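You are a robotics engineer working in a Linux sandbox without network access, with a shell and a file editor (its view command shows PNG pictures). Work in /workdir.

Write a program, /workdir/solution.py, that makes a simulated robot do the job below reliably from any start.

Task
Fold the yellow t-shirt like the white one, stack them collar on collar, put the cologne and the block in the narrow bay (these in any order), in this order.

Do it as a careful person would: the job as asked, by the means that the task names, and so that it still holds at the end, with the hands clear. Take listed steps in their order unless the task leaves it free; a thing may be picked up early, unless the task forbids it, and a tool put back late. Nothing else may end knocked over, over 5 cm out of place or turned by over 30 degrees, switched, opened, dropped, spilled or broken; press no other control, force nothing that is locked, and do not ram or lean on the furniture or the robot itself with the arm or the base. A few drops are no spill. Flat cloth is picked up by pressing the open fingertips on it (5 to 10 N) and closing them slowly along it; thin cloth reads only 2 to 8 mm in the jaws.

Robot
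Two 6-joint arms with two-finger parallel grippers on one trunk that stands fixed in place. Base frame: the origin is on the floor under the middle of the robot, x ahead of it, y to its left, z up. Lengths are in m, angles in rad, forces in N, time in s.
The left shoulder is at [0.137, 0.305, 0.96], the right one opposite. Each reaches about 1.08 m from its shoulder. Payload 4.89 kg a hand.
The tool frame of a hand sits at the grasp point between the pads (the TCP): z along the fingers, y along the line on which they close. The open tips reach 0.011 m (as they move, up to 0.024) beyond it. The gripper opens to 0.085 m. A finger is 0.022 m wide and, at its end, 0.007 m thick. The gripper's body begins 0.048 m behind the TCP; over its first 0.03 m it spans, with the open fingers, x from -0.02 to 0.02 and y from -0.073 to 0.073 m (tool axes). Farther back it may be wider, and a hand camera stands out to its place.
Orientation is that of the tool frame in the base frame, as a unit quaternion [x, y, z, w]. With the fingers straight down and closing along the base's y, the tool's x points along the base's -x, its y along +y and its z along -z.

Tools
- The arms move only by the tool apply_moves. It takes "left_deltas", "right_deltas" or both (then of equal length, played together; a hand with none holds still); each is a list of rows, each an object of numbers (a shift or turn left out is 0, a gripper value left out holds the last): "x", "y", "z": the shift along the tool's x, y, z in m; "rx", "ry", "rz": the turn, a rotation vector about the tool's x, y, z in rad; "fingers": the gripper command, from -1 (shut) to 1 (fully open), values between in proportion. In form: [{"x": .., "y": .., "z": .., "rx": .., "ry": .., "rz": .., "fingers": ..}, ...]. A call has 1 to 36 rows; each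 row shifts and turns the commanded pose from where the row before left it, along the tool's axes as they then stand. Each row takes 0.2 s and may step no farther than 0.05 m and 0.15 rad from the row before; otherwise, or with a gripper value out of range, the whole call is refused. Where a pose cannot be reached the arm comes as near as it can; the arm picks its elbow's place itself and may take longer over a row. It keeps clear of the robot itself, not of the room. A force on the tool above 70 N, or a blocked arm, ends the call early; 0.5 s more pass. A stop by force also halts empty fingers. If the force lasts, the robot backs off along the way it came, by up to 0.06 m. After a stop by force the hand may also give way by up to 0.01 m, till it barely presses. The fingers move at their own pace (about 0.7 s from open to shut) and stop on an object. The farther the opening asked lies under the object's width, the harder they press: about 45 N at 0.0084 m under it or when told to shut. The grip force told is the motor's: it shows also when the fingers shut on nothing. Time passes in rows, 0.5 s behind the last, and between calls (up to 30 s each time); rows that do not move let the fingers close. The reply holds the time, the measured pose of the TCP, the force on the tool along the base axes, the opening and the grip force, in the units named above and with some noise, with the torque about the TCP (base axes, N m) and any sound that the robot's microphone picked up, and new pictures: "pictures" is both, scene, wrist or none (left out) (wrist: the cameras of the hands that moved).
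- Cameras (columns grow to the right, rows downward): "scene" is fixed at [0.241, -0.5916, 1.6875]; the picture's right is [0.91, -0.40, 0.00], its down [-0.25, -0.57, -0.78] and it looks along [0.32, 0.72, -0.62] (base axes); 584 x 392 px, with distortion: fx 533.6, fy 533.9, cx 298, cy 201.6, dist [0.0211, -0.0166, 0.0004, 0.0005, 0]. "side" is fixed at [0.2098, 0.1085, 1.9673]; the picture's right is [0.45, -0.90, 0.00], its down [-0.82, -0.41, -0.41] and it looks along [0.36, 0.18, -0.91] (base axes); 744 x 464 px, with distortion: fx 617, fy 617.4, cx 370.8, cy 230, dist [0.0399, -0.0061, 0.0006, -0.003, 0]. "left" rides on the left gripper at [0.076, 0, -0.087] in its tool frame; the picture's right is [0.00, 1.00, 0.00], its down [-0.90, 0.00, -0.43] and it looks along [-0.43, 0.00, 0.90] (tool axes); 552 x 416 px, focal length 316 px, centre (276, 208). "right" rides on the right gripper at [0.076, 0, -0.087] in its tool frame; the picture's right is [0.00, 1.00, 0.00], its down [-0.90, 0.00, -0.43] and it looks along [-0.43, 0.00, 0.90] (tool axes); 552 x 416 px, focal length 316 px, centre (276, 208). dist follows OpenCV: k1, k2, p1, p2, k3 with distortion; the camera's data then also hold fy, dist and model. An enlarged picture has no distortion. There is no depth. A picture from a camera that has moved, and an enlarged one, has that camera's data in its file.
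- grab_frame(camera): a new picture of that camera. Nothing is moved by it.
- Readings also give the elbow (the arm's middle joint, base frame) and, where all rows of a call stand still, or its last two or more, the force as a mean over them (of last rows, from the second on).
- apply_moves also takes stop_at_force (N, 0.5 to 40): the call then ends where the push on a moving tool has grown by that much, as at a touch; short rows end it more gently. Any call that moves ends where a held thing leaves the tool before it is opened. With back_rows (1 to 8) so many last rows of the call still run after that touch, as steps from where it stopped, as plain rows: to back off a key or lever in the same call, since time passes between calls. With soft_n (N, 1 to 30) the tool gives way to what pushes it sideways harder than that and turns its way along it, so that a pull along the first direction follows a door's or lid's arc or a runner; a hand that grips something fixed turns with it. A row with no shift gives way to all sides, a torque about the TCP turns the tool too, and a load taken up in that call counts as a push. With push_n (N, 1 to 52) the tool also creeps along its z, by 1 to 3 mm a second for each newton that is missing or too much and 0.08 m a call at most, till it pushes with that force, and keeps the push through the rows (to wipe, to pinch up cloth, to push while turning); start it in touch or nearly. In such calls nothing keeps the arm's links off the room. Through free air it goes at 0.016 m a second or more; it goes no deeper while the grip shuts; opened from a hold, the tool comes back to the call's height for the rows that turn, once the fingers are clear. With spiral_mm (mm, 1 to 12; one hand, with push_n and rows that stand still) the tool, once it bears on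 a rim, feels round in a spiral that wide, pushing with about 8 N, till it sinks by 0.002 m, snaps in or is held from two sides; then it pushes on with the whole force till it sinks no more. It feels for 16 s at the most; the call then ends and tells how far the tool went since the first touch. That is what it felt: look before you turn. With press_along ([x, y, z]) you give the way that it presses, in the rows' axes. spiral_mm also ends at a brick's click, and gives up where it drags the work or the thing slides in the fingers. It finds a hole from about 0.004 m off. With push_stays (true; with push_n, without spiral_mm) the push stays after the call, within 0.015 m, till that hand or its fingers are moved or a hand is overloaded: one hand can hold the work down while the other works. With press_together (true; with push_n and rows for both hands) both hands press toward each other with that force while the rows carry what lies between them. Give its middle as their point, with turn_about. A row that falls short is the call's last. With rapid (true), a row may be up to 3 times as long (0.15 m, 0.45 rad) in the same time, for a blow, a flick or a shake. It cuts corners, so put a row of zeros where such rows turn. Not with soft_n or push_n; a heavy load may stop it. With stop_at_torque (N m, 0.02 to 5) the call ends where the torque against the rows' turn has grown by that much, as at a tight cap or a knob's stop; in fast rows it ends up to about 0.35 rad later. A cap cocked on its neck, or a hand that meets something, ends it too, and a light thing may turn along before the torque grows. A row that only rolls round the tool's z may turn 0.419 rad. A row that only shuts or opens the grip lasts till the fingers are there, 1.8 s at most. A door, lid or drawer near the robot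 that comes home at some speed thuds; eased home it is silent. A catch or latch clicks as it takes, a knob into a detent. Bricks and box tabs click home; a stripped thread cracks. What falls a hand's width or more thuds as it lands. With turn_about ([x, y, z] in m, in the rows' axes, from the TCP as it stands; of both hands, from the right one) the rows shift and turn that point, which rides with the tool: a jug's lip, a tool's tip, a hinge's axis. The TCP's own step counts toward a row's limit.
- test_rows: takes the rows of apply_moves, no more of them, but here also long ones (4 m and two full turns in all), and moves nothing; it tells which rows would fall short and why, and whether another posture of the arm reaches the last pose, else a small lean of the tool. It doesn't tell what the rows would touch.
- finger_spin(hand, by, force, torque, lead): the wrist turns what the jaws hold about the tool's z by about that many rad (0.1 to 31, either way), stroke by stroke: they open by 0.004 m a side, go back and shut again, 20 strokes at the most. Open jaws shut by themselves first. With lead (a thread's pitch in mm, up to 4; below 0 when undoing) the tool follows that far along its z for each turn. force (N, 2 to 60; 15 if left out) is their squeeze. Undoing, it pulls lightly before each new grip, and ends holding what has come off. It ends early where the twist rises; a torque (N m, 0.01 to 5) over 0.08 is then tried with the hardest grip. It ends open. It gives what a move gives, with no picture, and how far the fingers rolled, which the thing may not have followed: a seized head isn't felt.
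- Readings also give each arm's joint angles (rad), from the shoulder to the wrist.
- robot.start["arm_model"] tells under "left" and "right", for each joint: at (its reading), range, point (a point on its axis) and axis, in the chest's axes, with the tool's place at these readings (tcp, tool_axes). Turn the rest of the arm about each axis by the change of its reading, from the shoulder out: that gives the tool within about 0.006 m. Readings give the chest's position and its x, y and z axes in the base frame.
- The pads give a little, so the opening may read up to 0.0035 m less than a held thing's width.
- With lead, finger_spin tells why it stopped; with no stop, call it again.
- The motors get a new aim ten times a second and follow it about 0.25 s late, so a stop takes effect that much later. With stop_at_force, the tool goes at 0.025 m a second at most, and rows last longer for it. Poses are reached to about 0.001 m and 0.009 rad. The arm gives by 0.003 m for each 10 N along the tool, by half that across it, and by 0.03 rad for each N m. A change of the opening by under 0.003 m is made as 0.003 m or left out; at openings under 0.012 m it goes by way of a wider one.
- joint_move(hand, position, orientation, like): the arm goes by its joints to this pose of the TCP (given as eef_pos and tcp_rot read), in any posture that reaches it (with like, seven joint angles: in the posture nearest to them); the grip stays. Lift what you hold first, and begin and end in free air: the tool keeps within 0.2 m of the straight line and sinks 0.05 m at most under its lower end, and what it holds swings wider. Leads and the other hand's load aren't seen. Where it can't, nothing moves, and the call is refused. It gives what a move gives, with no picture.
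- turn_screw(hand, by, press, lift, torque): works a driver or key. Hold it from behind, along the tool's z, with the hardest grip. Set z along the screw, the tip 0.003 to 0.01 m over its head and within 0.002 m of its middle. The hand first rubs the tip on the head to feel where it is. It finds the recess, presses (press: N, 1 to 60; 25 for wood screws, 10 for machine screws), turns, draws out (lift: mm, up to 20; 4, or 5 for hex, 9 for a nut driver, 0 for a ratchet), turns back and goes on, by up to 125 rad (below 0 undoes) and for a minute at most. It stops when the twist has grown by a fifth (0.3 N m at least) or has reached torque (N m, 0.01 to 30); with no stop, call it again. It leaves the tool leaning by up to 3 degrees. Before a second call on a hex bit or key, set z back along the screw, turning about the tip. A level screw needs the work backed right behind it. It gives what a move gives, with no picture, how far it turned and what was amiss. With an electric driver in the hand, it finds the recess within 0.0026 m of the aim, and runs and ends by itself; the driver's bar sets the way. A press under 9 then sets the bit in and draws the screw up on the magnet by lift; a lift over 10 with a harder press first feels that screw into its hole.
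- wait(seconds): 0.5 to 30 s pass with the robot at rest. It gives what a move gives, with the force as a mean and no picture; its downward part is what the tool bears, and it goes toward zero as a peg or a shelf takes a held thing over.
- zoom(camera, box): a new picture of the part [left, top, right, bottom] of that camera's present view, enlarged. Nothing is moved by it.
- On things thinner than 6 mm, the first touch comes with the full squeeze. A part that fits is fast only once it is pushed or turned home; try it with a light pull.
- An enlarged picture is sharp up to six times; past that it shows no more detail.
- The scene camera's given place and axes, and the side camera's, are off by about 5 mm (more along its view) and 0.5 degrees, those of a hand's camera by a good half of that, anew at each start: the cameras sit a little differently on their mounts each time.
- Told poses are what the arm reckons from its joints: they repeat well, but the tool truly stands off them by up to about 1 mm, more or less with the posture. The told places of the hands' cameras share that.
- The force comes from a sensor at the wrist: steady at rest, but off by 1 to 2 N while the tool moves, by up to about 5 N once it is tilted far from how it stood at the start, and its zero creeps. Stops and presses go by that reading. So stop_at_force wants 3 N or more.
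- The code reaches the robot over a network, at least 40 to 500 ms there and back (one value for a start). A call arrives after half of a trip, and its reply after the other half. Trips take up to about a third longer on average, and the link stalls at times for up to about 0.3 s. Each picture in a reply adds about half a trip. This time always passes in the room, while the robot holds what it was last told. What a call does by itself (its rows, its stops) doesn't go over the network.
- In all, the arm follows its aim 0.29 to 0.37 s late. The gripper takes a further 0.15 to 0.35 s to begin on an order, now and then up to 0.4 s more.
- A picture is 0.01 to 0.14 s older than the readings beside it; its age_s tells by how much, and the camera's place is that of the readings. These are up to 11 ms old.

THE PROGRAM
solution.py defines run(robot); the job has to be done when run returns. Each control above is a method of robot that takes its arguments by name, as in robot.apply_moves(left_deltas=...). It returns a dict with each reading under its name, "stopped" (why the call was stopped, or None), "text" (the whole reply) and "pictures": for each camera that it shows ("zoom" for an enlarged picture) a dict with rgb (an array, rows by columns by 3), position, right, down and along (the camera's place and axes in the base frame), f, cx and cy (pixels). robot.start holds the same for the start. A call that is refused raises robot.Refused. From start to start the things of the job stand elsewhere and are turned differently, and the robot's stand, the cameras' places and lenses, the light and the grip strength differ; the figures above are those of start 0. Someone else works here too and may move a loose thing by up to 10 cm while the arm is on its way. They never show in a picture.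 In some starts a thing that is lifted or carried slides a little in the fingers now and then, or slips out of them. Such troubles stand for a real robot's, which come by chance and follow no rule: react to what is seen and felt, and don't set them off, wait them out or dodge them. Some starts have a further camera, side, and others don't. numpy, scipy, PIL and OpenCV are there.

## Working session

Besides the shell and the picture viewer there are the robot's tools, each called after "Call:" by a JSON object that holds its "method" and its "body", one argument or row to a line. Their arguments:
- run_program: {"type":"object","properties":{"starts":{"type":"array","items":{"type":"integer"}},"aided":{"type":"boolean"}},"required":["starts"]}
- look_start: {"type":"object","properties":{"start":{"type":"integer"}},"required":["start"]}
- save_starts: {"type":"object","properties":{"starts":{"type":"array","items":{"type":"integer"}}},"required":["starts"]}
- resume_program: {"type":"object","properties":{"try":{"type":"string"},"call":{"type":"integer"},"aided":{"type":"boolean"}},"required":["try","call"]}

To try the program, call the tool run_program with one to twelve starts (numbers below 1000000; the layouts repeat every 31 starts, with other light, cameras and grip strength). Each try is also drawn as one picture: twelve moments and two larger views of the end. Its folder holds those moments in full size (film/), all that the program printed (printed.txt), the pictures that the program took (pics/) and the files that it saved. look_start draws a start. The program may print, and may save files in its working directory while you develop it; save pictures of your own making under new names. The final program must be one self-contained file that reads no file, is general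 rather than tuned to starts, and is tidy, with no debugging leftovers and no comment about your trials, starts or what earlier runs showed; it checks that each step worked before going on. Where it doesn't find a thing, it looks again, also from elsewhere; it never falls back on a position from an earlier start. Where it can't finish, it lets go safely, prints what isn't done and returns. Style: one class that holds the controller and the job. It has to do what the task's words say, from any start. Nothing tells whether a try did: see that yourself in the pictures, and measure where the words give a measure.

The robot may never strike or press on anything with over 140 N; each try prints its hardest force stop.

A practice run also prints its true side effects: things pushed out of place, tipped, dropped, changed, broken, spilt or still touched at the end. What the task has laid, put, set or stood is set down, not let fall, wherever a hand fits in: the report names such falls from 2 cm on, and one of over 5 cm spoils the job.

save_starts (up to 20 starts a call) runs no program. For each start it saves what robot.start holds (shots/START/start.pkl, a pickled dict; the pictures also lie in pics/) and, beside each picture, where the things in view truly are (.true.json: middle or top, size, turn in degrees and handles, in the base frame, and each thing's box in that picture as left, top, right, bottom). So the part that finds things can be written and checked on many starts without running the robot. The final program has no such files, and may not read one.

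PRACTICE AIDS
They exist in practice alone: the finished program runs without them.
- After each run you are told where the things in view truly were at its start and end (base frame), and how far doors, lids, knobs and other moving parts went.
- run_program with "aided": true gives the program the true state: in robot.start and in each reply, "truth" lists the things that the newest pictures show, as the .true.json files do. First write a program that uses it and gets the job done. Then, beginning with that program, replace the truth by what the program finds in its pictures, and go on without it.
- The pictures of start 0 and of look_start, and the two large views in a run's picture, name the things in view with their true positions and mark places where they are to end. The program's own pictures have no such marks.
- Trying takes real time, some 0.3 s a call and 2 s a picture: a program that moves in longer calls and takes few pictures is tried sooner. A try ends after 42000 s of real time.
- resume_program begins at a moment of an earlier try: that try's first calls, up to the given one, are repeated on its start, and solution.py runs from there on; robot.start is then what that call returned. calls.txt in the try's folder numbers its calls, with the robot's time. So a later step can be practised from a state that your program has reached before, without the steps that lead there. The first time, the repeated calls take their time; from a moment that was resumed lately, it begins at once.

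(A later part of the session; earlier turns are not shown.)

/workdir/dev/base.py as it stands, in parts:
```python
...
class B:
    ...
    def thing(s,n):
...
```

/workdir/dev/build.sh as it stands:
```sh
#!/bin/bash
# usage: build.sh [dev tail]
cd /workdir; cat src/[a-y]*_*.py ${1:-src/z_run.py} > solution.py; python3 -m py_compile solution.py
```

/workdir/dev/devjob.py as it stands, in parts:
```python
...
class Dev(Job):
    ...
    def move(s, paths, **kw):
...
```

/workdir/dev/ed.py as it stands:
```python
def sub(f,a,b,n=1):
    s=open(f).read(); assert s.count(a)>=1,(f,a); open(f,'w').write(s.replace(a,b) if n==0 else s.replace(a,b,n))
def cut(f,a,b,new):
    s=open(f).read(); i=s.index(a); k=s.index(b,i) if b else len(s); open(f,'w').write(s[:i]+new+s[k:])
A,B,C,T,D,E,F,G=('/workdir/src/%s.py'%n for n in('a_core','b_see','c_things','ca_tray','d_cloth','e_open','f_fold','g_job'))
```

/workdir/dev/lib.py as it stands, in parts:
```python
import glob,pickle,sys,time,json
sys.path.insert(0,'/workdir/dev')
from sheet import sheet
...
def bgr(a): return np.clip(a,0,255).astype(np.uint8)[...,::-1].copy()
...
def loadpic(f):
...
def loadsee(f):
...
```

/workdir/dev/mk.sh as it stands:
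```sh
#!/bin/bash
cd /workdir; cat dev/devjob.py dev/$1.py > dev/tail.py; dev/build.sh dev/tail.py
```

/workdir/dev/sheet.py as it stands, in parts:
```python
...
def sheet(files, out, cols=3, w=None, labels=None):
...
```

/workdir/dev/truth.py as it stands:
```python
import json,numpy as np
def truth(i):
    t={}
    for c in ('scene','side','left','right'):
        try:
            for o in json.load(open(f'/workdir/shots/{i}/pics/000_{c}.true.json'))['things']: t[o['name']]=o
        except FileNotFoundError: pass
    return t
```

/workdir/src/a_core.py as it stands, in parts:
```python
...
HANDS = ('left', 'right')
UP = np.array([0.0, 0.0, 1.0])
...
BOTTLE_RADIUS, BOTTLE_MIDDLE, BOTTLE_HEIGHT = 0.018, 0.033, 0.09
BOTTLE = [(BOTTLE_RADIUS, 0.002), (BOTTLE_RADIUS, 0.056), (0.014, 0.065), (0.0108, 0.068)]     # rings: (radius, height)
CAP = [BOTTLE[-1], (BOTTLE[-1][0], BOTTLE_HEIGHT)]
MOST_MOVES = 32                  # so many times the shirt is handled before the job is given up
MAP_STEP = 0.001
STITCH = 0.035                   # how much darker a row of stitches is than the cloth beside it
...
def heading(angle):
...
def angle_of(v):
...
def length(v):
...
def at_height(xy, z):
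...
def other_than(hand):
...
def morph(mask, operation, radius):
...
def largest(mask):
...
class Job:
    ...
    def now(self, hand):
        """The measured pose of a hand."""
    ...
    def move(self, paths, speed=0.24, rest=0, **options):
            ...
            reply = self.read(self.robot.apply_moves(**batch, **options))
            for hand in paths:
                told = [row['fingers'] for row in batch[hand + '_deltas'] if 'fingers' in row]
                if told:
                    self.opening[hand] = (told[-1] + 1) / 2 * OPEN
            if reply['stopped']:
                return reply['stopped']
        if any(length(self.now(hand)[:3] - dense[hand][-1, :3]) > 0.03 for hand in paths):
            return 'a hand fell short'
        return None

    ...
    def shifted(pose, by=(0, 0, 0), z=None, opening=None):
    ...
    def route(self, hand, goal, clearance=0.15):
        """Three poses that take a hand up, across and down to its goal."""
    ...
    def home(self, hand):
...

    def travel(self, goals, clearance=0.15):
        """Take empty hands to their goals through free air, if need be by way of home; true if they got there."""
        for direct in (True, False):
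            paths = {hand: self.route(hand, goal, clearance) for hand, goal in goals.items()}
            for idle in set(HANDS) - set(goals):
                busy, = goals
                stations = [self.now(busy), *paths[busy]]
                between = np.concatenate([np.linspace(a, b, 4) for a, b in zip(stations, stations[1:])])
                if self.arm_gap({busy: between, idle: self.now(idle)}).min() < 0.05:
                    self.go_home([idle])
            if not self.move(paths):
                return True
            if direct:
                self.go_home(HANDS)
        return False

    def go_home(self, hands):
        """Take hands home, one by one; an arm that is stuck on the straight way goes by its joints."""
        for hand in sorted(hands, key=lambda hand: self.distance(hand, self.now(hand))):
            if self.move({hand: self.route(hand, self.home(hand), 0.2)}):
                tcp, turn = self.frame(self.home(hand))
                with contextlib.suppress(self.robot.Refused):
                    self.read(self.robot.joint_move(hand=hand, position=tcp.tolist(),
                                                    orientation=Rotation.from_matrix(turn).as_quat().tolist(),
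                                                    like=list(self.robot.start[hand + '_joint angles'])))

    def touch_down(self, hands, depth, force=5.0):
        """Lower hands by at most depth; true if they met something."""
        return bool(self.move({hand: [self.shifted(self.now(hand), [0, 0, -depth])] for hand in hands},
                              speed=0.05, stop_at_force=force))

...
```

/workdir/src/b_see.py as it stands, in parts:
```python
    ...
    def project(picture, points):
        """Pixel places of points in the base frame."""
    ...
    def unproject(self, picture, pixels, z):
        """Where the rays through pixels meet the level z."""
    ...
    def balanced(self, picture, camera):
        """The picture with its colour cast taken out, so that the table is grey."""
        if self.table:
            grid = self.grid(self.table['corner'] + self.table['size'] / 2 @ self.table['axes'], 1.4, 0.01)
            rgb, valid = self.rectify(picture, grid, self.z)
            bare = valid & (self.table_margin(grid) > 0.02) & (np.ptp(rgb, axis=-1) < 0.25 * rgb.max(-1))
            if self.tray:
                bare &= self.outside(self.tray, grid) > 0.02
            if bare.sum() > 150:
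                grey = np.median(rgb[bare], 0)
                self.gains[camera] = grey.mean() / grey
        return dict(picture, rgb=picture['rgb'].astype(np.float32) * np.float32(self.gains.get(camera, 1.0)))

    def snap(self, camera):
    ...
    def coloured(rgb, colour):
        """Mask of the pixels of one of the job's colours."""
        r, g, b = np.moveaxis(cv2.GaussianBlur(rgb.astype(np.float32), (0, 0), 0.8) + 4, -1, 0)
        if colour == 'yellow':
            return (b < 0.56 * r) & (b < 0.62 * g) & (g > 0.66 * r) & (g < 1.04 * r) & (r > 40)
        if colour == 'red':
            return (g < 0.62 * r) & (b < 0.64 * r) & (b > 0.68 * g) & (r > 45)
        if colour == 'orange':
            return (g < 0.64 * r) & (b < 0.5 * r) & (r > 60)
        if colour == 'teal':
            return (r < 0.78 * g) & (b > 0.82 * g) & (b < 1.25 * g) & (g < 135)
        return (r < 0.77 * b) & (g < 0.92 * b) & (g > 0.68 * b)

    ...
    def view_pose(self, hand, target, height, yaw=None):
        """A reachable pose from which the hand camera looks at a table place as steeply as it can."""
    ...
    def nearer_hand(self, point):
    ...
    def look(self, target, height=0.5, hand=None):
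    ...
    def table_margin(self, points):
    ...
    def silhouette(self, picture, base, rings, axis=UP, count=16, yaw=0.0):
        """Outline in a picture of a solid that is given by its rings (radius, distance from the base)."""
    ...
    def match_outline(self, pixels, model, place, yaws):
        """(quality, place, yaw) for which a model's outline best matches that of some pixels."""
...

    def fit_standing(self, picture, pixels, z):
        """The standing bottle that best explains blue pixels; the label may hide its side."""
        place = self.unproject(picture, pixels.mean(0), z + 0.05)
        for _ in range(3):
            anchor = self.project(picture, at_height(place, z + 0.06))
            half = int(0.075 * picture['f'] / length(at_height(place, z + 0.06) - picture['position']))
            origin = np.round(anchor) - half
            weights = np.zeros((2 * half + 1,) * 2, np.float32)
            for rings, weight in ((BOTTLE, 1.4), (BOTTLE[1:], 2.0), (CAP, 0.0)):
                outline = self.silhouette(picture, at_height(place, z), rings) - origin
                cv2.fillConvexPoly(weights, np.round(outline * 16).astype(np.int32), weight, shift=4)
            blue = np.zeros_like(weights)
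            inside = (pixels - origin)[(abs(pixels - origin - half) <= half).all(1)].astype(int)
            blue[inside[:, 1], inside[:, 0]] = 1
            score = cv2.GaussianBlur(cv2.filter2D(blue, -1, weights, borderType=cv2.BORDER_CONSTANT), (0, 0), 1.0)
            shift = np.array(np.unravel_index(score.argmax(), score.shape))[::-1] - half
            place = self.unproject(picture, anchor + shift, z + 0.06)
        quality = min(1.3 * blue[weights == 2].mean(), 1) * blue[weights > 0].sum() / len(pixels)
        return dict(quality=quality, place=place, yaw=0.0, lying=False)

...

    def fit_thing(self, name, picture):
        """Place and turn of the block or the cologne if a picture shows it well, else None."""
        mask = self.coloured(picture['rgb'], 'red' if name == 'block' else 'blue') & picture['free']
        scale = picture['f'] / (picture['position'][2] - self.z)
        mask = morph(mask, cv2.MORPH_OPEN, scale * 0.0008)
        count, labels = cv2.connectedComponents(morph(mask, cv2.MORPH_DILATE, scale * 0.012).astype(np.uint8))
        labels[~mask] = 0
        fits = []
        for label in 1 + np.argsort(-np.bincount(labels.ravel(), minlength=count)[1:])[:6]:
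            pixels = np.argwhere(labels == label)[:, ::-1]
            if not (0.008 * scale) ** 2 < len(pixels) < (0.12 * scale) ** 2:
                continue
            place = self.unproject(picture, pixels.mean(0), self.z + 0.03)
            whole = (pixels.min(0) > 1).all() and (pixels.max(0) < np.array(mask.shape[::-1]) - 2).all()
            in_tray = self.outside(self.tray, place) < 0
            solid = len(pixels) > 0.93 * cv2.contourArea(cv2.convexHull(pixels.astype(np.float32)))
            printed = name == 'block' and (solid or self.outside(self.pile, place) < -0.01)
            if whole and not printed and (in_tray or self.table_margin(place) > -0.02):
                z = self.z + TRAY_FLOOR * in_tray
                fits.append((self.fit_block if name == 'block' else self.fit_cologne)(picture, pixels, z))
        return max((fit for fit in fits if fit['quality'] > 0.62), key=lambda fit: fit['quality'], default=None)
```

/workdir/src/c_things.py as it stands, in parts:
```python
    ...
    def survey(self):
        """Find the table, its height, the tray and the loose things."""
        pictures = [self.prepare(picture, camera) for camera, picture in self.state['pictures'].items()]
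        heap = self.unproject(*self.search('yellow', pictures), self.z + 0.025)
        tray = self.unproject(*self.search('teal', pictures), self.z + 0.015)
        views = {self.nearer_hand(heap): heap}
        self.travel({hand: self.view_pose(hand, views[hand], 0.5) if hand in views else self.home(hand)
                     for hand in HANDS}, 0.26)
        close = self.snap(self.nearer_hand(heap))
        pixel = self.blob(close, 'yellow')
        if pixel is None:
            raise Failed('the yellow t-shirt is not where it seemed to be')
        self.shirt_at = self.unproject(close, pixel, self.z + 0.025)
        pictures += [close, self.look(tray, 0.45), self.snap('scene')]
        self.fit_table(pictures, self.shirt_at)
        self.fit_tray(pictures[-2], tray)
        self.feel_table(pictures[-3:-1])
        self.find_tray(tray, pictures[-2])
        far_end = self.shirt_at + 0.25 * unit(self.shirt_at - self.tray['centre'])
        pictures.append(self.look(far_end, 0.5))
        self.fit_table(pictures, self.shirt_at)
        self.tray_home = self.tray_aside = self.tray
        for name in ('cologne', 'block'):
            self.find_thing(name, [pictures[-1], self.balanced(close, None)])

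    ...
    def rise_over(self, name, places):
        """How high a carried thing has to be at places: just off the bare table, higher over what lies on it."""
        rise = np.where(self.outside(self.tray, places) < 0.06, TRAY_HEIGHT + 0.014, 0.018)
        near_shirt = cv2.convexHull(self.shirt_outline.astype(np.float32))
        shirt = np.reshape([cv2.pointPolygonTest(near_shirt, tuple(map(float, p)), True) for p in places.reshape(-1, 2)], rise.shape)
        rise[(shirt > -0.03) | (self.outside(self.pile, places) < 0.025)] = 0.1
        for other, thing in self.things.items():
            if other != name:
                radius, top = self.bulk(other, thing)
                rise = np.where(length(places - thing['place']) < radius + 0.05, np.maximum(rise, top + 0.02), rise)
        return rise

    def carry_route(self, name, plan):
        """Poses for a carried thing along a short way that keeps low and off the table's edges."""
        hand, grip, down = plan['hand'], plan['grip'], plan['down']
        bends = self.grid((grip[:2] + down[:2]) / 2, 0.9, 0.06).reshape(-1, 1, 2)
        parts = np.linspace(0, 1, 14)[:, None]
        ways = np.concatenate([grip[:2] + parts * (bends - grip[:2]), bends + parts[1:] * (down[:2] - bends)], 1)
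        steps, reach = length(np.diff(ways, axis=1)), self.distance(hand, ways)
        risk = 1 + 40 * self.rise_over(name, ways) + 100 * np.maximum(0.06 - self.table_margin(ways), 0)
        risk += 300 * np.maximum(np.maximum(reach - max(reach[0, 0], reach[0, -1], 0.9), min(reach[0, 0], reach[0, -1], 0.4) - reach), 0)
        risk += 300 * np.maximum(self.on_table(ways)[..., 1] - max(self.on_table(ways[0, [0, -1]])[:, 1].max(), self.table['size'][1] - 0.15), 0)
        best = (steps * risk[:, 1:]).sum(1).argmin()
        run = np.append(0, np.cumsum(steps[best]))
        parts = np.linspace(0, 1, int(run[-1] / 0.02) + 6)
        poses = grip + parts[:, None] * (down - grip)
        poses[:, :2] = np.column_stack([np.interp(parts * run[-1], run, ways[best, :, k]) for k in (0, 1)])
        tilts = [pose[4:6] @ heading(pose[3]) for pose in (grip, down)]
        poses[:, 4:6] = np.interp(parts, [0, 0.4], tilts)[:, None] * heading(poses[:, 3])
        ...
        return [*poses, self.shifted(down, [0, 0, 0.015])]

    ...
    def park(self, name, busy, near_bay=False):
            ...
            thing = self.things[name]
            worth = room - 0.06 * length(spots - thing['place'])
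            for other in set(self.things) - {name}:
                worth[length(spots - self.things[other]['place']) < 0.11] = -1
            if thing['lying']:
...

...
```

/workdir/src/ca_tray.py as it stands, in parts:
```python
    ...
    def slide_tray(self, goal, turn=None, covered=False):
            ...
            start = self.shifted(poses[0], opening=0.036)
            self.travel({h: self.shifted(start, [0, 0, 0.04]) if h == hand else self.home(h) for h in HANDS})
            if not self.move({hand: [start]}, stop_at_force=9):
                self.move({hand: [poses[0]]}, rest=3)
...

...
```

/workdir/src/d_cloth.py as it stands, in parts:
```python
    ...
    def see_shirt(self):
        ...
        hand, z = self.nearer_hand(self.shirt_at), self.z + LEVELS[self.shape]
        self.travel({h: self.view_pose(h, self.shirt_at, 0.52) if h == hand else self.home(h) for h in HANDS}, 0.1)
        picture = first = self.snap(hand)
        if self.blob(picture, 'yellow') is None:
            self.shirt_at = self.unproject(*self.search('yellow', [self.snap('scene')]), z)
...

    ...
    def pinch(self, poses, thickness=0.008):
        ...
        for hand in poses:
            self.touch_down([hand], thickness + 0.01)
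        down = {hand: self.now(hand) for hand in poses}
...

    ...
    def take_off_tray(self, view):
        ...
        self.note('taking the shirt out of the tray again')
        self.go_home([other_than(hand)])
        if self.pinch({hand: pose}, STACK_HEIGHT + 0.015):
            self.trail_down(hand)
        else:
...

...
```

View /workdir/view/a.png

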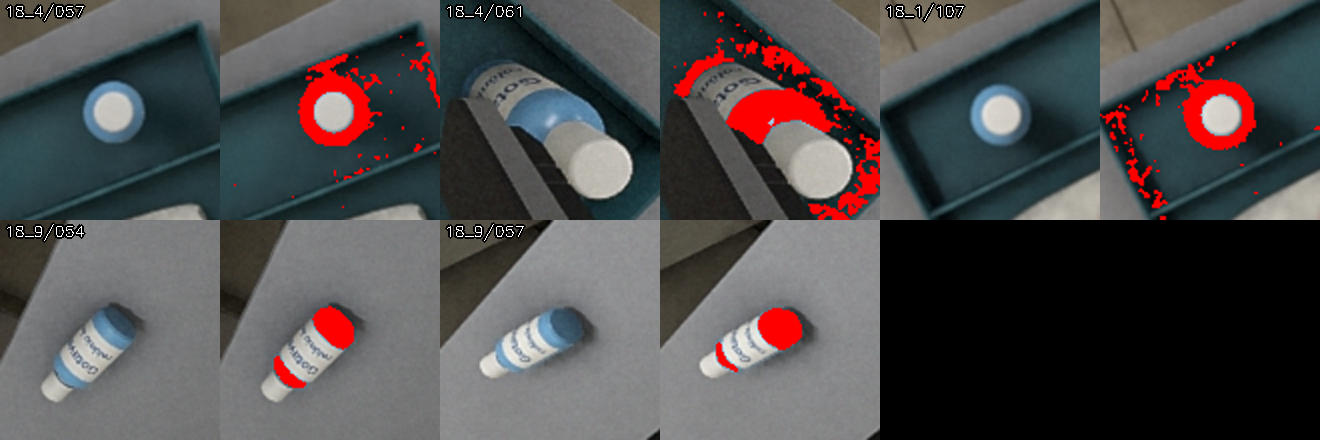

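```bash
cd /workdir/dev; cat > /tmp/p5.py <<'E'
import sys; sys.path.insert(0,'/workdir/dev')
from ed import *
sub(B,'"""The picture with its colour cast taken out, so that the table is grey."""','"""The picture with its colour cast and its brightness evened out, so that the table is mid grey."""')
sub(B,"""                grey = np.median(rgb[bare], 0)
                self.gains[camera] = grey.mean() / grey
""","""                self.gains[camera] = 128 / np.median(rgb[bare], 0)
""")
sub(B,"return (r < 0.77 * b) & (g < 0.92 * b) & (g > 0.68 * b)","return (r < 0.77 * b) & (g < 0.92 * b) & (g > 0.68 * b) & (b > 88)")
cut(B,"    def fit_standing(self","    def fit_thing(self",'''    def bottle_match(self, picture, pixels, base, axis):
        """How well a bottle that is placed so explains blue pixels; where its label may be, either will do."""
        expected = np.zeros(picture['free'].shape, np.uint8)
        parts = [([(BOTTLE_RADIUS, 0.002), (BOTTLE_RADIUS, LABEL[0])], 2), ([(BOTTLE_RADIUS, height) for height in LABEL], 1),
                 ([(BOTTLE_RADIUS, LABEL[1]), *BOTTLE[1:]], 2), (CAP, 0)]
        for rings, kind in parts[::1 if axis @ (picture['position'] - base) > BOTTLE_MIDDLE else -1]:
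            cv2.fillConvexPoly(expected, np.round(self.silhouette(picture, base, rings, axis) * 16).astype(np.int32), kind, shift=4)
        found = expected[pixels[:, 1], pixels[:, 0]]
        return (found == 2).sum() / (((expected == 2) & picture['free']).sum() + (found == 0).sum() + 1)

    def fit_standing(self, picture, pixels, z):
        """The place of the standing bottle that best explains blue pixels."""
        place = self.unproject(picture, pixels.mean(0), z + 0.05)
        for _ in range(3):
            anchor = self.project(picture, at_height(place, z + 0.06))
            half = int(0.075 * picture['f'] / length(at_height(place, z + 0.06) - picture['position']))
            origin = np.round(anchor) - half
            weights = np.zeros((2 * half + 1,) * 2, np.float32)
            for rings, weight in ((BOTTLE, 1.4), (BOTTLE[1:], 2.0), (CAP, 0.0)):
                outline = self.silhouette(picture, at_height(place, z), rings) - origin
                cv2.fillConvexPoly(weights, np.round(outline * 16).astype(np.int32), weight, shift=4)
            blue = np.zeros_like(weights)
            inside = (pixels - origin)[(abs(pixels - origin - half) <= half).all(1)].astype(int)
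            blue[inside[:, 1], inside[:, 0]] = 1
            score = cv2.GaussianBlur(cv2.filter2D(blue, -1, weights, borderType=cv2.BORDER_CONSTANT), (0, 0), 1.0)
            shift = np.array(np.unravel_index(score.argmax(), score.shape))[::-1] - half
            place = self.unproject(picture, anchor + shift, z + 0.06)
        return place

    def fit_cologne(self, picture, pixels, z):
        """The bottle, standing or lying, that best explains blue pixels; a lying one's yaw points to the cap."""
        def lying(place, yaw):
            return at_height(place - BOTTLE_MIDDLE * heading(yaw), z + BOTTLE_RADIUS), at_height(heading(yaw), 0.0)

        def outline(place, yaw):
            base, axis = lying(place, yaw)
            return self.silhouette(picture, base, BOTTLE, axis)

        place = self.fit_standing(picture, pixels, z)
        fits = [dict(quality=self.bottle_match(picture, pixels, at_height(place, z), UP), place=place, yaw=0.0, lying=False)]
        places = self.unproject(picture, pixels, z + BOTTLE_RADIUS)
        along = angle_of(np.linalg.eigh(np.cov(places.T))[1][:, 1])
        for guess in (along, along + np.pi):
            _, place, yaw = self.match_outline(pixels, outline, places.mean(0), [guess])
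            fits.append(dict(quality=self.bottle_match(picture, pixels, *lying(place, yaw)), place=place, yaw=yaw, lying=True))
        return max(fits, key=lambda fit: fit['quality'])

''')
sub(A,"CAP = [","LABEL = (0.009, 0.052)\nCAP = [")
sub(B,"morph(mask, cv2.MORPH_DILATE, scale * 0.012)","morph(mask, cv2.MORPH_DILATE, scale * (0.012 if name == 'block' else 0.022))")
sub(B,"fit['quality'] > 0.62)","fit['quality'] > (0.62 if name == 'block' else 0.45))")
cut(A,"    def travel(self","    def go_home(",'''    def travel(self, goals, clearance=0.15):
        """Take empty hands to their goals through free air, an idle one home first; true if they got there."""
        self.go_home(set(HANDS) - set(goals))
        for direct in (True, False):
            if not self.move({hand: self.route(hand, goal, clearance) for hand, goal in goals.items()}):
                return True
            if direct:
                self.go_home(HANDS)
        return False

''')
sub(A,"            if self.move({hand: self.route(hand, self.home(hand), 0.2)}):","            if length((self.now(hand) - self.home(hand))[:6]) > 0.04 and self.move({hand: self.route(hand, self.home(hand), 0.2)}):")
sub(A,"""        return bool(self.move({hand: [self.shifted(self.now(hand), [0, 0, -depth])] for hand in hands},
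                              speed=0.05, stop_at_force=force))""","""        stop = self.move({hand: [self.shifted(self.now(hand), [0, 0, -depth])]}, speed=0.05, stop_at_force=force)
        return stop not in (None, FELL_SHORT)""")
sub(A,"def touch_down(self, hands, depth, force=5.0):\n        \"\"\"Lower hands by at most depth; true if they met something.","def touch_down(self, hand, depth, force=5.0):\n        \"\"\"Lower a hand by at most depth; true if it met something.")
sub(A,"return 'a hand fell short'","return FELL_SHORT")
sub(A,"MAP_STEP = ","FELL_SHORT = 'a hand fell short'\nMAP_STEP = ")
sub(C,"self.touch_down([hand]","self.touch_down(hand",0)
sub(D,"self.touch_down([hand]","self.touch_down(hand",0)
sub(C,"""        views = {self.nearer_hand(heap): heap}
        self.travel({hand: self.view_pose(hand, views[hand], 0.5) if hand in views else self.home(hand)
                     for hand in HANDS}, 0.26)
        close = self.snap(self.nearer_hand(heap))
""","""        close = self.look(heap)
""")
sub(D,"""        self.travel({h: self.view_pose(h, self.shirt_at, 0.52) if h == hand else self.home(h) for h in HANDS}, 0.1)
        picture = first = self.snap(hand)
""","""        picture = first = self.look(self.shirt_at, 0.52, hand)
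""")
sub(T,"self.travel({h: self.shifted(start, [0, 0, 0.04]) if h == hand else self.home(h) for h in HANDS})\n            if not self.move({hand: [start]}, stop_at_force=9):","if self.travel({hand: self.shifted(start, [0, 0, 0.04])}) and not self.move({hand: [start]}, stop_at_force=9):")
sub(D,"        self.go_home([other_than(hand)])\n        if self.pinch","        if self.pinch")
E
python3 /tmp/p5.py; cat > t_things.py <<'E'
from lib import *
# sheet of the cologne fits in all hand pictures of some runs
import os
ims=[];labs=[]
for R in sys.argv[1:]:
  for R in sorted(glob.glob('/workdir/runs/'+R)):
    j,v,d=loadsee(R+'/see01.pkl')
    for f in sorted(glob.glob(R+'/pics/*.png')):
        if not f.endswith(('left.png','right.png')) or '/000_' in f: continue
        p=loadpic(f); p=j.balanced(p,'x'); a=j.fit_thing('cologne',p); m=largest(morph(j.coloured(p['rgb'],'blue')&p['free'],cv2.MORPH_OPEN,1))
        if not a and m.sum()<60: continue
        c=j.project(p,at_height(a['place'],j.z+0.035)) if a else np.argwhere(m).mean(0)[::-1]
        im=bgr(p['rgb']); k=p['f']*0.14/(length(at_height(a['place'],j.z)-p['position']) if a else 0.4)
        if a and a['lying']: cv2.line(im,*[tuple(j.project(p,at_height(a['place']+t*heading(a['yaw']),j.z+0.018)).astype(int)) for t in (0,0.07)],(0,0,255),1)
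        ims.append(cv2.resize(cv2.getRectSubPix(im,(int(k),int(k)),(float(c[0]),float(c[1]))),(100,100))); labs.append('%s/%s %s'%(R.split('start')[1],os.path.basename(f)[:3],('L' if a['lying'] else 'S')+'%.0f'%(100*a['quality']) if a else '-'))
sheet(ims,'/workdir/view/a.png',13,labels=labs)
E
time python3 t_things.py '018_*'
```

```text
real	0m9.609s
user	0m9.526s
sys	0m0.296s
```

View /workdir/view/a.png

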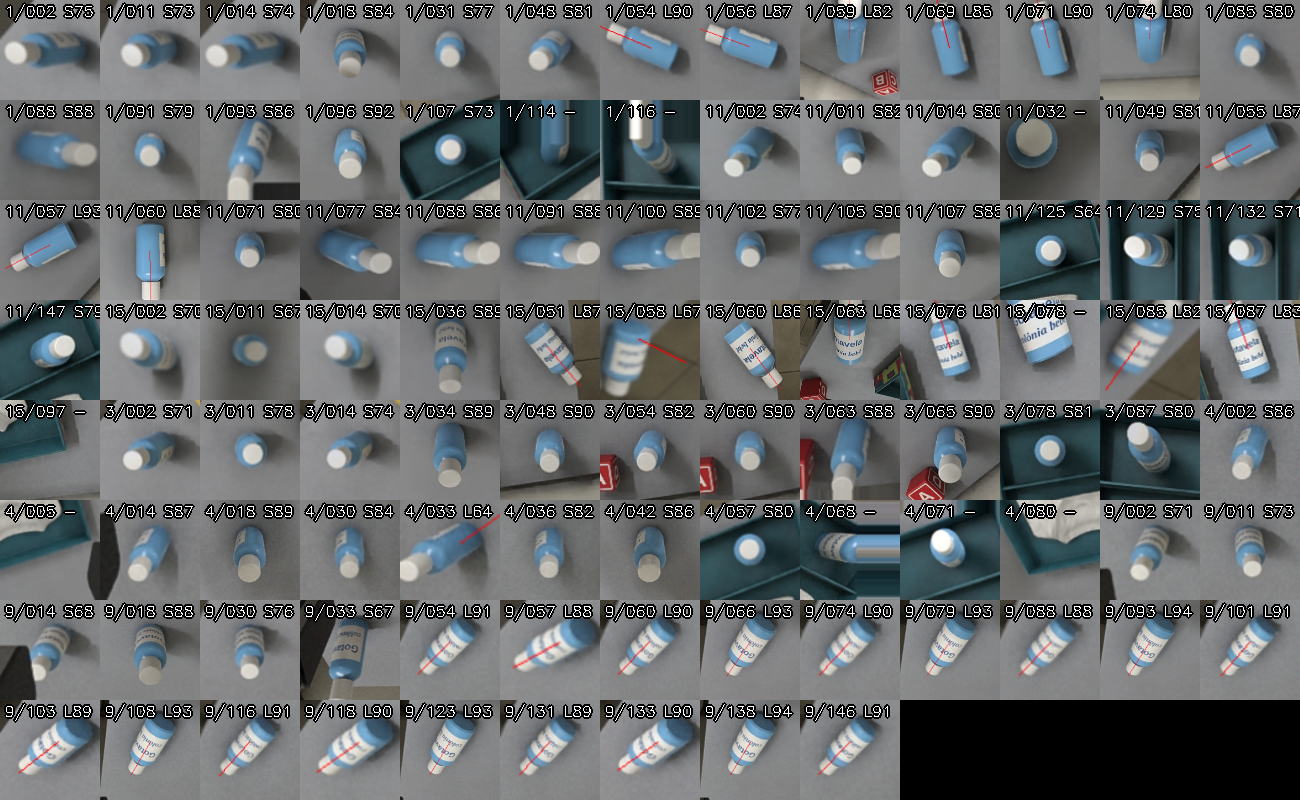

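```bash
cd /workdir/dev; python3 t_blue.py 018_start4/071 018_start4/005 018_start11/125 018_start11/032 018_start15/097 018_start1/107
```

```text
018_start4/071 None blue [ 97.882 139.294 168.49 ] teal [ 42.667  69.02   74.449  79.059 112.941 122.776]
018_start4/005 None blue [ 59.509  92.07  101.236] teal [ 41.544  67.368  73.309  70.737 101.053 108.218]
018_start11/125 {'quality': np.float64(0.6233009708737864), 'place': array([ 0.538, -0.04 ]), 'yaw': 0.0, 'lying': False} blue [105.101 148.078 178.667] teal [ 42.275  69.02   73.333  78.679 111.686 118.667]
018_start11/032 None blue [ 67.938  91.279 107.611] teal [ 46.277  65.049  76.46   66.432  92.328 109.876]
018_start15/097 None blue [ 62.968  98.909 110.114] teal [ 33.032  59.24   63.721  64.    101.554 108.437]
018_start1/107 {'quality': np.float64(0.7347368421052631), 'place': array([0.36 , 0.532]), 'yaw': 0.0, 'lying': False} blue [ 96.    136.192 163.097] teal [37.161 62.464 67.097 62.968 90.112 96.   ]
```

View /workdir/view/a.png

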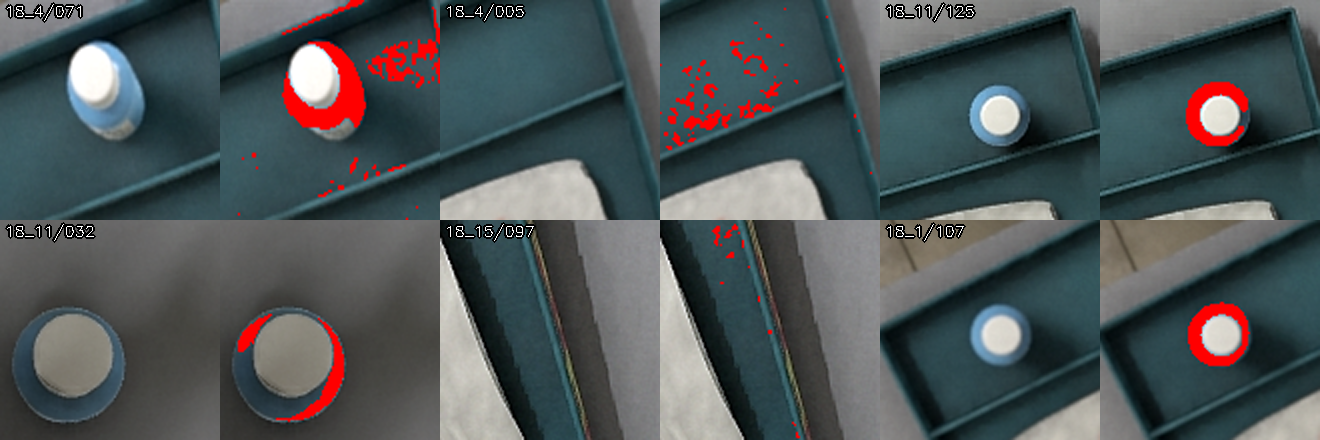

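```bash
cd /workdir/dev; python3 - <<'E'
from ed import *
sub(B,"return (r < 0.77 * b) & (g < 0.92 * b) & (g > 0.68 * b) & (b > 88)","return (r < 0.77 * b) & (b - g > 0.44 * (g - r) + 1) & (g > 0.68 * b) & (g > r) & (b > 62)")
E
python3 t_things.py '018_*'; cp ../view/a.png ../view/b.png; ./mk.sh e14
```

```text
(no output)
```

View /workdir/view/b.png

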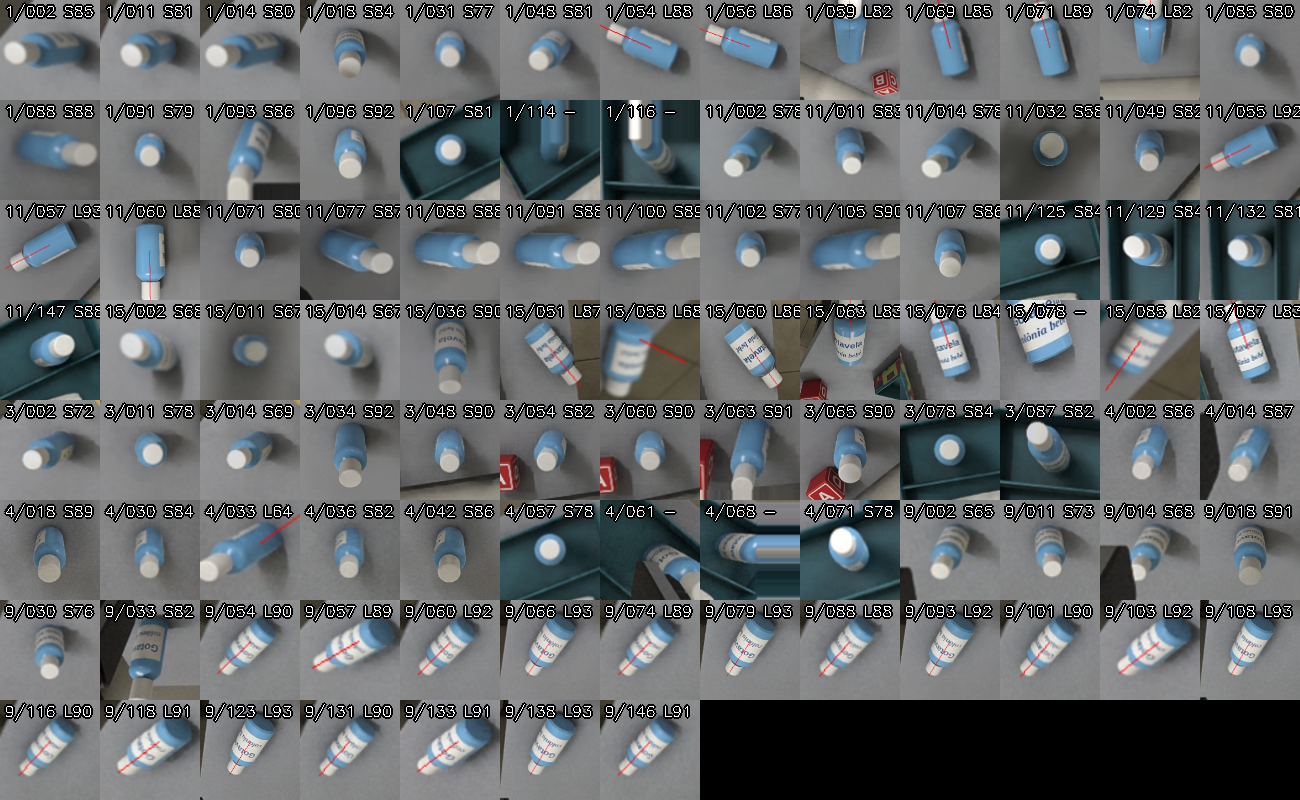

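```bash
cd /workdir/dev; python3 - <<'E'
from ed import *
sub(C,"TRAY_HEIGHT + 0.014, 0.018)","TRAY_HEIGHT + 0.014, 0.013)")
sub(C,"100 * np.maximum(0.06 - self.table_margin(ways), 0)","60 * np.maximum(0.11 - self.table_margin(ways), 0)")
sub(C,"            worth = room - 0.06 * length(spots - thing['place'])\n","            worth = room - 0.06 * length(spots - thing['place'])\n            worth -= 0.6 * (name == 'cologne') * np.maximum(0.1 - self.table_margin(spots), 0)\n")
E
./mk.sh e14
```

```text
(no output)
```

Call:
{"method": "run_program", "body": {
  "starts": [1,9,11,15,6,19,2,7],
  "aided": true
}}

```text
start 1: the program ran to its end; ended at 239 s after 103 calls; force stops 0; side effects: pressed on wall right with the arm or base; picture: runs/019_start1/film.png
truly, at the start (base frame, m): yellow t-shirt middle [0.727, 0.442, 0.766], its own corners (two of the hem, then the upper outer ends) [[0.744, 0.45, 0.741], [0.68, 0.468, 0.741], [0.639, 0.478, 0.745], [0.826, 0.436, 0.741]], the middle of its top edge [0.647, 0.525, 0.741], 24% lying open; cologne middle [0.762, 0.131, 0.785], turned -74.0 degrees; narrow bay top [0.327, 0.565, 0.744], turned 47.0 degrees; block middle [0.852, 0.305, 0.76], turned 10.0 degrees; toy car middle [0.544, -0.559, 0.831], turned -126.0 degrees; folded white t-shirt middle [0.448, 0.695, 0.754], turned -43.0 degrees; teal gift tray middle [0.423, 0.667, 0.757], turned -43.0 degrees; box lid middle [0.389, -0.714, 0.897], turned -135.0 degrees; ball of jute twine middle [0.7, -0.403, 0.837], turned -117.0 degrees; gift box middle [0.389, -0.714, 0.848], turned -135.0 degrees
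truly, at the end (base frame, m): yellow t-shirt middle [0.727, 0.442, 0.766], its own corners (two of the hem, then the upper outer ends) [[0.744, 0.45, 0.741], [0.68, 0.468, 0.741], [0.639, 0.478, 0.745], [0.826, 0.436, 0.741]], the middle of its top edge [0.647, 0.525, 0.741], 24% lying open; cologne middle [0.361, 0.531, 0.789], turned -109.0 degrees; narrow bay top [0.327, 0.565, 0.744], turned 47.0 degrees; block middle [0.291, 0.601, 0.764], turned 47.0 degrees; toy car middle [0.544, -0.559, 0.831], turned -126.0 degrees; box lid middle [0.389, -0.714, 0.897], turned -135.0 degrees; ball of jute twine middle [0.7, -0.403, 0.837], turned -117.0 degrees; gift box middle [0.389, -0.714, 0.848], turned -135.0 degrees; teal gift tray middle [0.423, 0.667, 0.757], turned -43.0 degrees; folded white t-shirt middle [0.448, 0.695, 0.754], turned -43.0 degrees

start 9: the program crashed; ended at 177 s after 73 calls; force stops 0; side effects: none; picture: runs/019_start9/film.png
truly, at the start (base frame, m): yellow t-shirt middle [0.839, -0.382, 0.766], its own corners (two of the hem, then the upper outer ends) [[0.858, -0.378, 0.741], [0.798, -0.347, 0.741], [0.76, -0.329, 0.745], [0.934, -0.408, 0.741]], the middle of its top edge [0.777, -0.285, 0.741], 24% lying open; cologne middle [1.01, -0.535, 0.785], turned -94.0 degrees; narrow bay top [0.462, -0.187, 0.744], turned 52.0 degrees; block middle [0.901, -0.519, 0.76], turned -46.0 degrees; folded white t-shirt middle [0.57, -0.046, 0.754], turned -38.0 degrees; teal gift tray middle [0.547, -0.075, 0.757], turned -38.0 degrees
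truly, at the end (base frame, m): yellow t-shirt middle [0.839, -0.38, 0.759], its own corners (two of the hem, then the upper outer ends) [[0.86, -0.373, 0.741], [0.797, -0.346, 0.741], [0.759, -0.327, 0.745], [0.934, -0.408, 0.741]], the middle of its top edge [0.773, -0.282, 0.741], 25% lying open; cologne middle [0.783, -0.4, 0.767], turned 103.0 degrees; narrow bay top [0.462, -0.187, 0.744], turned 52.0 degrees; block middle [0.739, 0.223, 0.76], turned 33.0 degrees; folded white t-shirt middle [0.57, -0.046, 0.754], turned -38.0 degrees; teal gift tray middle [0.547, -0.075, 0.757], turned -38.0 degrees
Traceback (most recent call last):
  File "solution.py", line 2074, in run
    j.find_thing('cologne'); j.clear_work_area()
                             ~~~~~~~~~~~~~~~~~^^
  File "solution.py", line 1056, in clear_work_area
    self.park_things(busy)
    ~~~~~~~~~~~~~~~~^^^^^^
  File "solution.py", line 1042, in park_things
    self.park(name, busy)
    ~~~~~~~~~^^^^^^^^^^^^
  File "solution.py", line 1031, in park
    self.carry(name, goal)
    ~~~~~~~~~~^^^^^^^^^^^^
  File "solution.py", line 964, in carry
    self.find_thing(name)
    ~~~~~~~~~~~~~~~^^^^^^
  File "solution.py", line 2051, in find_thing
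    Job.find_thing(s,name,*a); t=s.things[name]; T=s.truth.get(name)
    ~~~~~~~~~~~~~~^^^^^^^^^^^
  File "solution.py", line 827, in find_thing
    raise Failed('the %s was not found' % name)
<run_path>.Failed: the cologne was not found

start 11: the program ran to its end; ended at 372 s after 125 calls; force stops 0; side effects: none; picture: runs/019_start11/film.png
truly, at the start (base frame, m): yellow t-shirt middle [0.842, -0.241, 0.766], its own corners (two of the hem, then the upper outer ends) [[0.861, -0.239, 0.741], [0.806, -0.201, 0.741], [0.771, -0.178, 0.745], [0.933, -0.279, 0.741]], the middle of its top edge [0.793, -0.137, 0.741], 24% lying open; cologne middle [0.953, -0.435, 0.785], turned 93.0 degrees; narrow bay top [0.584, -0.085, 0.744], turned 55.0 degrees; block middle [1.069, -0.543, 0.76], turned -117.0 degrees; teal gift tray middle [0.664, 0.03, 0.757], turned -35.0 degrees; folded white t-shirt middle [0.685, 0.061, 0.754], turned -35.0 degrees
truly, at the end (base frame, m): yellow t-shirt middle [0.842, -0.241, 0.766], its own corners (two of the hem, then the upper outer ends) [[0.861, -0.239, 0.741], [0.806, -0.201, 0.741], [0.771, -0.178, 0.745], [0.933, -0.279, 0.741]], the middle of its top edge [0.793, -0.137, 0.741], 24% lying open; cologne middle [0.542, -0.052, 0.789], turned -119.0 degrees; narrow bay top [0.582, -0.084, 0.744], turned 54.0 degrees; block middle [0.624, -0.107, 0.764], turned -37.0 degrees

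start 15: the program ran to its end; ended at 447 s after 188 calls; force stops 0; side effects: gift tray was pushed out of place; picture: runs/019_start15/film.png
truly, at the start (base frame, m): yellow t-shirt middle [0.822, -0.236, 0.766], its own corners (two of the hem, then the upper outer ends) [[0.841, -0.24, 0.741], [0.8, -0.188, 0.741], [0.773, -0.155, 0.745], [0.897, -0.3, 0.741]], the middle of its top edge [0.807, -0.122, 0.741], 24% lying open; cologne middle [0.714, -0.401, 0.785], turned -139.0 degrees; narrow bay top [0.809, 0.116, 0.744], turned 6.0 degrees; block middle [0.95, -0.442, 0.76], turned -77.0 degrees
truly, at the end (base frame, m): yellow t-shirt middle [0.822, -0.236, 0.766], its own corners (two of the hem, then the upper outer ends) [[0.841, -0.24, 0.741], [0.8, -0.188, 0.741], [0.773, -0.155, 0.745], [0.897, -0.3, 0.741]], the middle of its top edge [0.807, -0.122, 0.741], 24% lying open; cologne middle [0.676, 0.124, 0.789], turned -121.0 degrees; narrow bay top [0.67, 0.073, 0.744], turned -9.0 degrees; block middle [0.662, 0.026, 0.764], turned -99.0 degrees

start 6: the program ran to its end; ended at 271 s after 106 calls; force stops 0; side effects: none; picture: runs/019_start6/film.png
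truly, at the start (base frame, m): yellow t-shirt middle [0.803, -0.299, 0.766], its own corners (two of the hem, then the upper outer ends) [[0.818, -0.31, 0.741], [0.8, -0.246, 0.741], [0.788, -0.206, 0.745], [0.848, -0.387, 0.741]], the middle of its top edge [0.831, -0.188, 0.741], 24% lying open; cologne middle [0.855, -0.52, 0.785], turned -45.0 degrees; narrow bay top [0.653, 0.126, 0.744], turned -1.0 degrees; block middle [0.898, -0.608, 0.76], turned -113.0 degrees; ball of jute twine middle [0.21, -0.88, 0.837], turned -162.0 degrees; teal gift tray middle [0.793, 0.124, 0.757], turned -91.0 degrees; folded white t-shirt middle [0.83, 0.124, 0.754], turned -91.0 degrees
truly, at the end (base frame, m): yellow t-shirt middle [0.803, -0.299, 0.766], its own corners (two of the hem, then the upper outer ends) [[0.818, -0.31, 0.741], [0.8, -0.246, 0.741], [0.788, -0.206, 0.745], [0.848, -0.387, 0.741]], the middle of its top edge [0.831, -0.188, 0.741], 24% lying open; cologne middle [0.65, 0.181, 0.789], turned -28.0 degrees; narrow bay top [0.654, 0.124, 0.744], turned -1.0 degrees; block middle [0.651, 0.08, 0.764], turned -91.0 degrees

start 19: the program ran to its end; ended at 344 s after 147 calls; force stops 0; side effects: none; picture: runs/019_start19/film.png
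truly, at the start (base frame, m): yellow t-shirt middle [0.865, -0.361, 0.766], its own corners (two of the hem, then the upper outer ends) [[0.88, -0.372, 0.741], [0.862, -0.308, 0.741], [0.85, -0.268, 0.745], [0.91, -0.449, 0.741]], the middle of its top edge [0.894, -0.25, 0.741], 24% lying open; cologne middle [0.962, -0.608, 0.785], turned 130.0 degrees; narrow bay top [0.783, 0.067, 0.744], turned -13.0 degrees; block middle [0.855, -0.606, 0.76], turned -168.0 degrees
truly, at the end (base frame, m): yellow t-shirt middle [0.865, -0.361, 0.766], its own corners (two of the hem, then the upper outer ends) [[0.88, -0.372, 0.741], [0.862, -0.308, 0.741], [0.85, -0.268, 0.745], [0.91, -0.449, 0.741]], the middle of its top edge [0.894, -0.25, 0.741], 24% lying open; cologne middle [0.792, 0.117, 0.789], turned -80.0 degrees; narrow bay top [0.783, 0.066, 0.744], turned -13.0 degrees; block middle [0.777, 0.019, 0.764], turned 166.0 degrees

start 2: the program ran to its end; ended at 298 s after 105 calls; force stops 0; side effects: none; picture: runs/019_start2/film.png
truly, at the start (base frame, m): yellow t-shirt middle [0.8, -0.295, 0.766], its own corners (two of the hem, then the upper outer ends) [[0.816, -0.284, 0.741], [0.749, -0.28, 0.741], [0.707, -0.278, 0.745], [0.898, -0.281, 0.741]], the middle of its top edge [0.704, -0.231, 0.741], 24% lying open; cologne middle [0.903, -0.535, 0.785], turned -105.0 degrees; narrow bay top [0.58, -0.099, 0.744], turned 64.0 degrees; block middle [1.014, -0.369, 0.76], turned 32.0 degrees; folded white t-shirt middle [0.659, 0.06, 0.754], turned -26.0 degrees; teal gift tray middle [0.642, 0.026, 0.757], turned -26.0 degrees
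truly, at the end (base frame, m): yellow t-shirt middle [0.8, -0.295, 0.766], its own corners (two of the hem, then the upper outer ends) [[0.816, -0.284, 0.741], [0.749, -0.28, 0.741], [0.707, -0.278, 0.745], [0.898, -0.281, 0.741]], the middle of its top edge [0.704, -0.231, 0.741], 24% lying open; cologne middle [0.528, -0.076, 0.789], turned -35.0 degrees; narrow bay top [0.577, -0.097, 0.744], turned 63.0 degrees; block middle [0.62, -0.118, 0.764], turned 63.0 degrees

start 7: the program ran to its end; ended at 291 s after 110 calls; force stops 0; side effects: none; picture: runs/019_start7/film.png
truly, at the start (base frame, m): yellow t-shirt middle [0.812, 0.408, 0.766], its own corners (two of the hem, then the upper outer ends) [[0.831, 0.409, 0.741], [0.777, 0.448, 0.741], [0.743, 0.473, 0.745], [0.902, 0.366, 0.741]], the middle of its top edge [0.767, 0.514, 0.741], 24% lying open; cologne middle [0.958, 0.132, 0.785], turned -160.0 degrees; narrow bay top [0.362, 0.603, 0.744], turned 43.0 degrees; block middle [0.849, 0.252, 0.76], turned 152.0 degrees; toy car middle [0.615, -0.559, 0.831], turned -126.0 degrees; box lid middle [0.459, -0.714, 0.897], turned -135.0 degrees; gift box middle [0.459, -0.714, 0.848], turned -135.0 degrees; ball of jute twine middle [0.771, -0.403, 0.837], turned -117.0 degrees; teal gift tray middle [0.464, 0.699, 0.757], turned -47.0 degrees; folded white t-shirt middle [0.491, 0.725, 0.754], turned -47.0 degrees
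truly, at the end (base frame, m): yellow t-shirt middle [0.812, 0.408, 0.766], its own corners (two of the hem, then the upper outer ends) [[0.831, 0.409, 0.741], [0.777, 0.448, 0.741], [0.743, 0.473, 0.745], [0.902, 0.366, 0.741]], the middle of its top edge [0.767, 0.514, 0.741], 24% lying open; cologne middle [0.401, 0.559, 0.789], turned 144.0 degrees; narrow bay top [0.367, 0.599, 0.744], turned 43.0 degrees; block middle [0.335, 0.632, 0.764], turned -137.0 degrees; toy car middle [0.615, -0.559, 0.831], turned -126.0 degrees; box lid middle [0.459, -0.714, 0.897], turned -135.0 degrees; gift box middle [0.459, -0.714, 0.848], turned -135.0 degrees; ball of jute twine middle [0.771, -0.403, 0.837], turned -117.0 degrees; teal gift tray middle [0.469, 0.694, 0.757], turned -47.0 degrees; folded white t-shirt middle [0.5, 0.71, 0.754], turned -51.0 degrees
```

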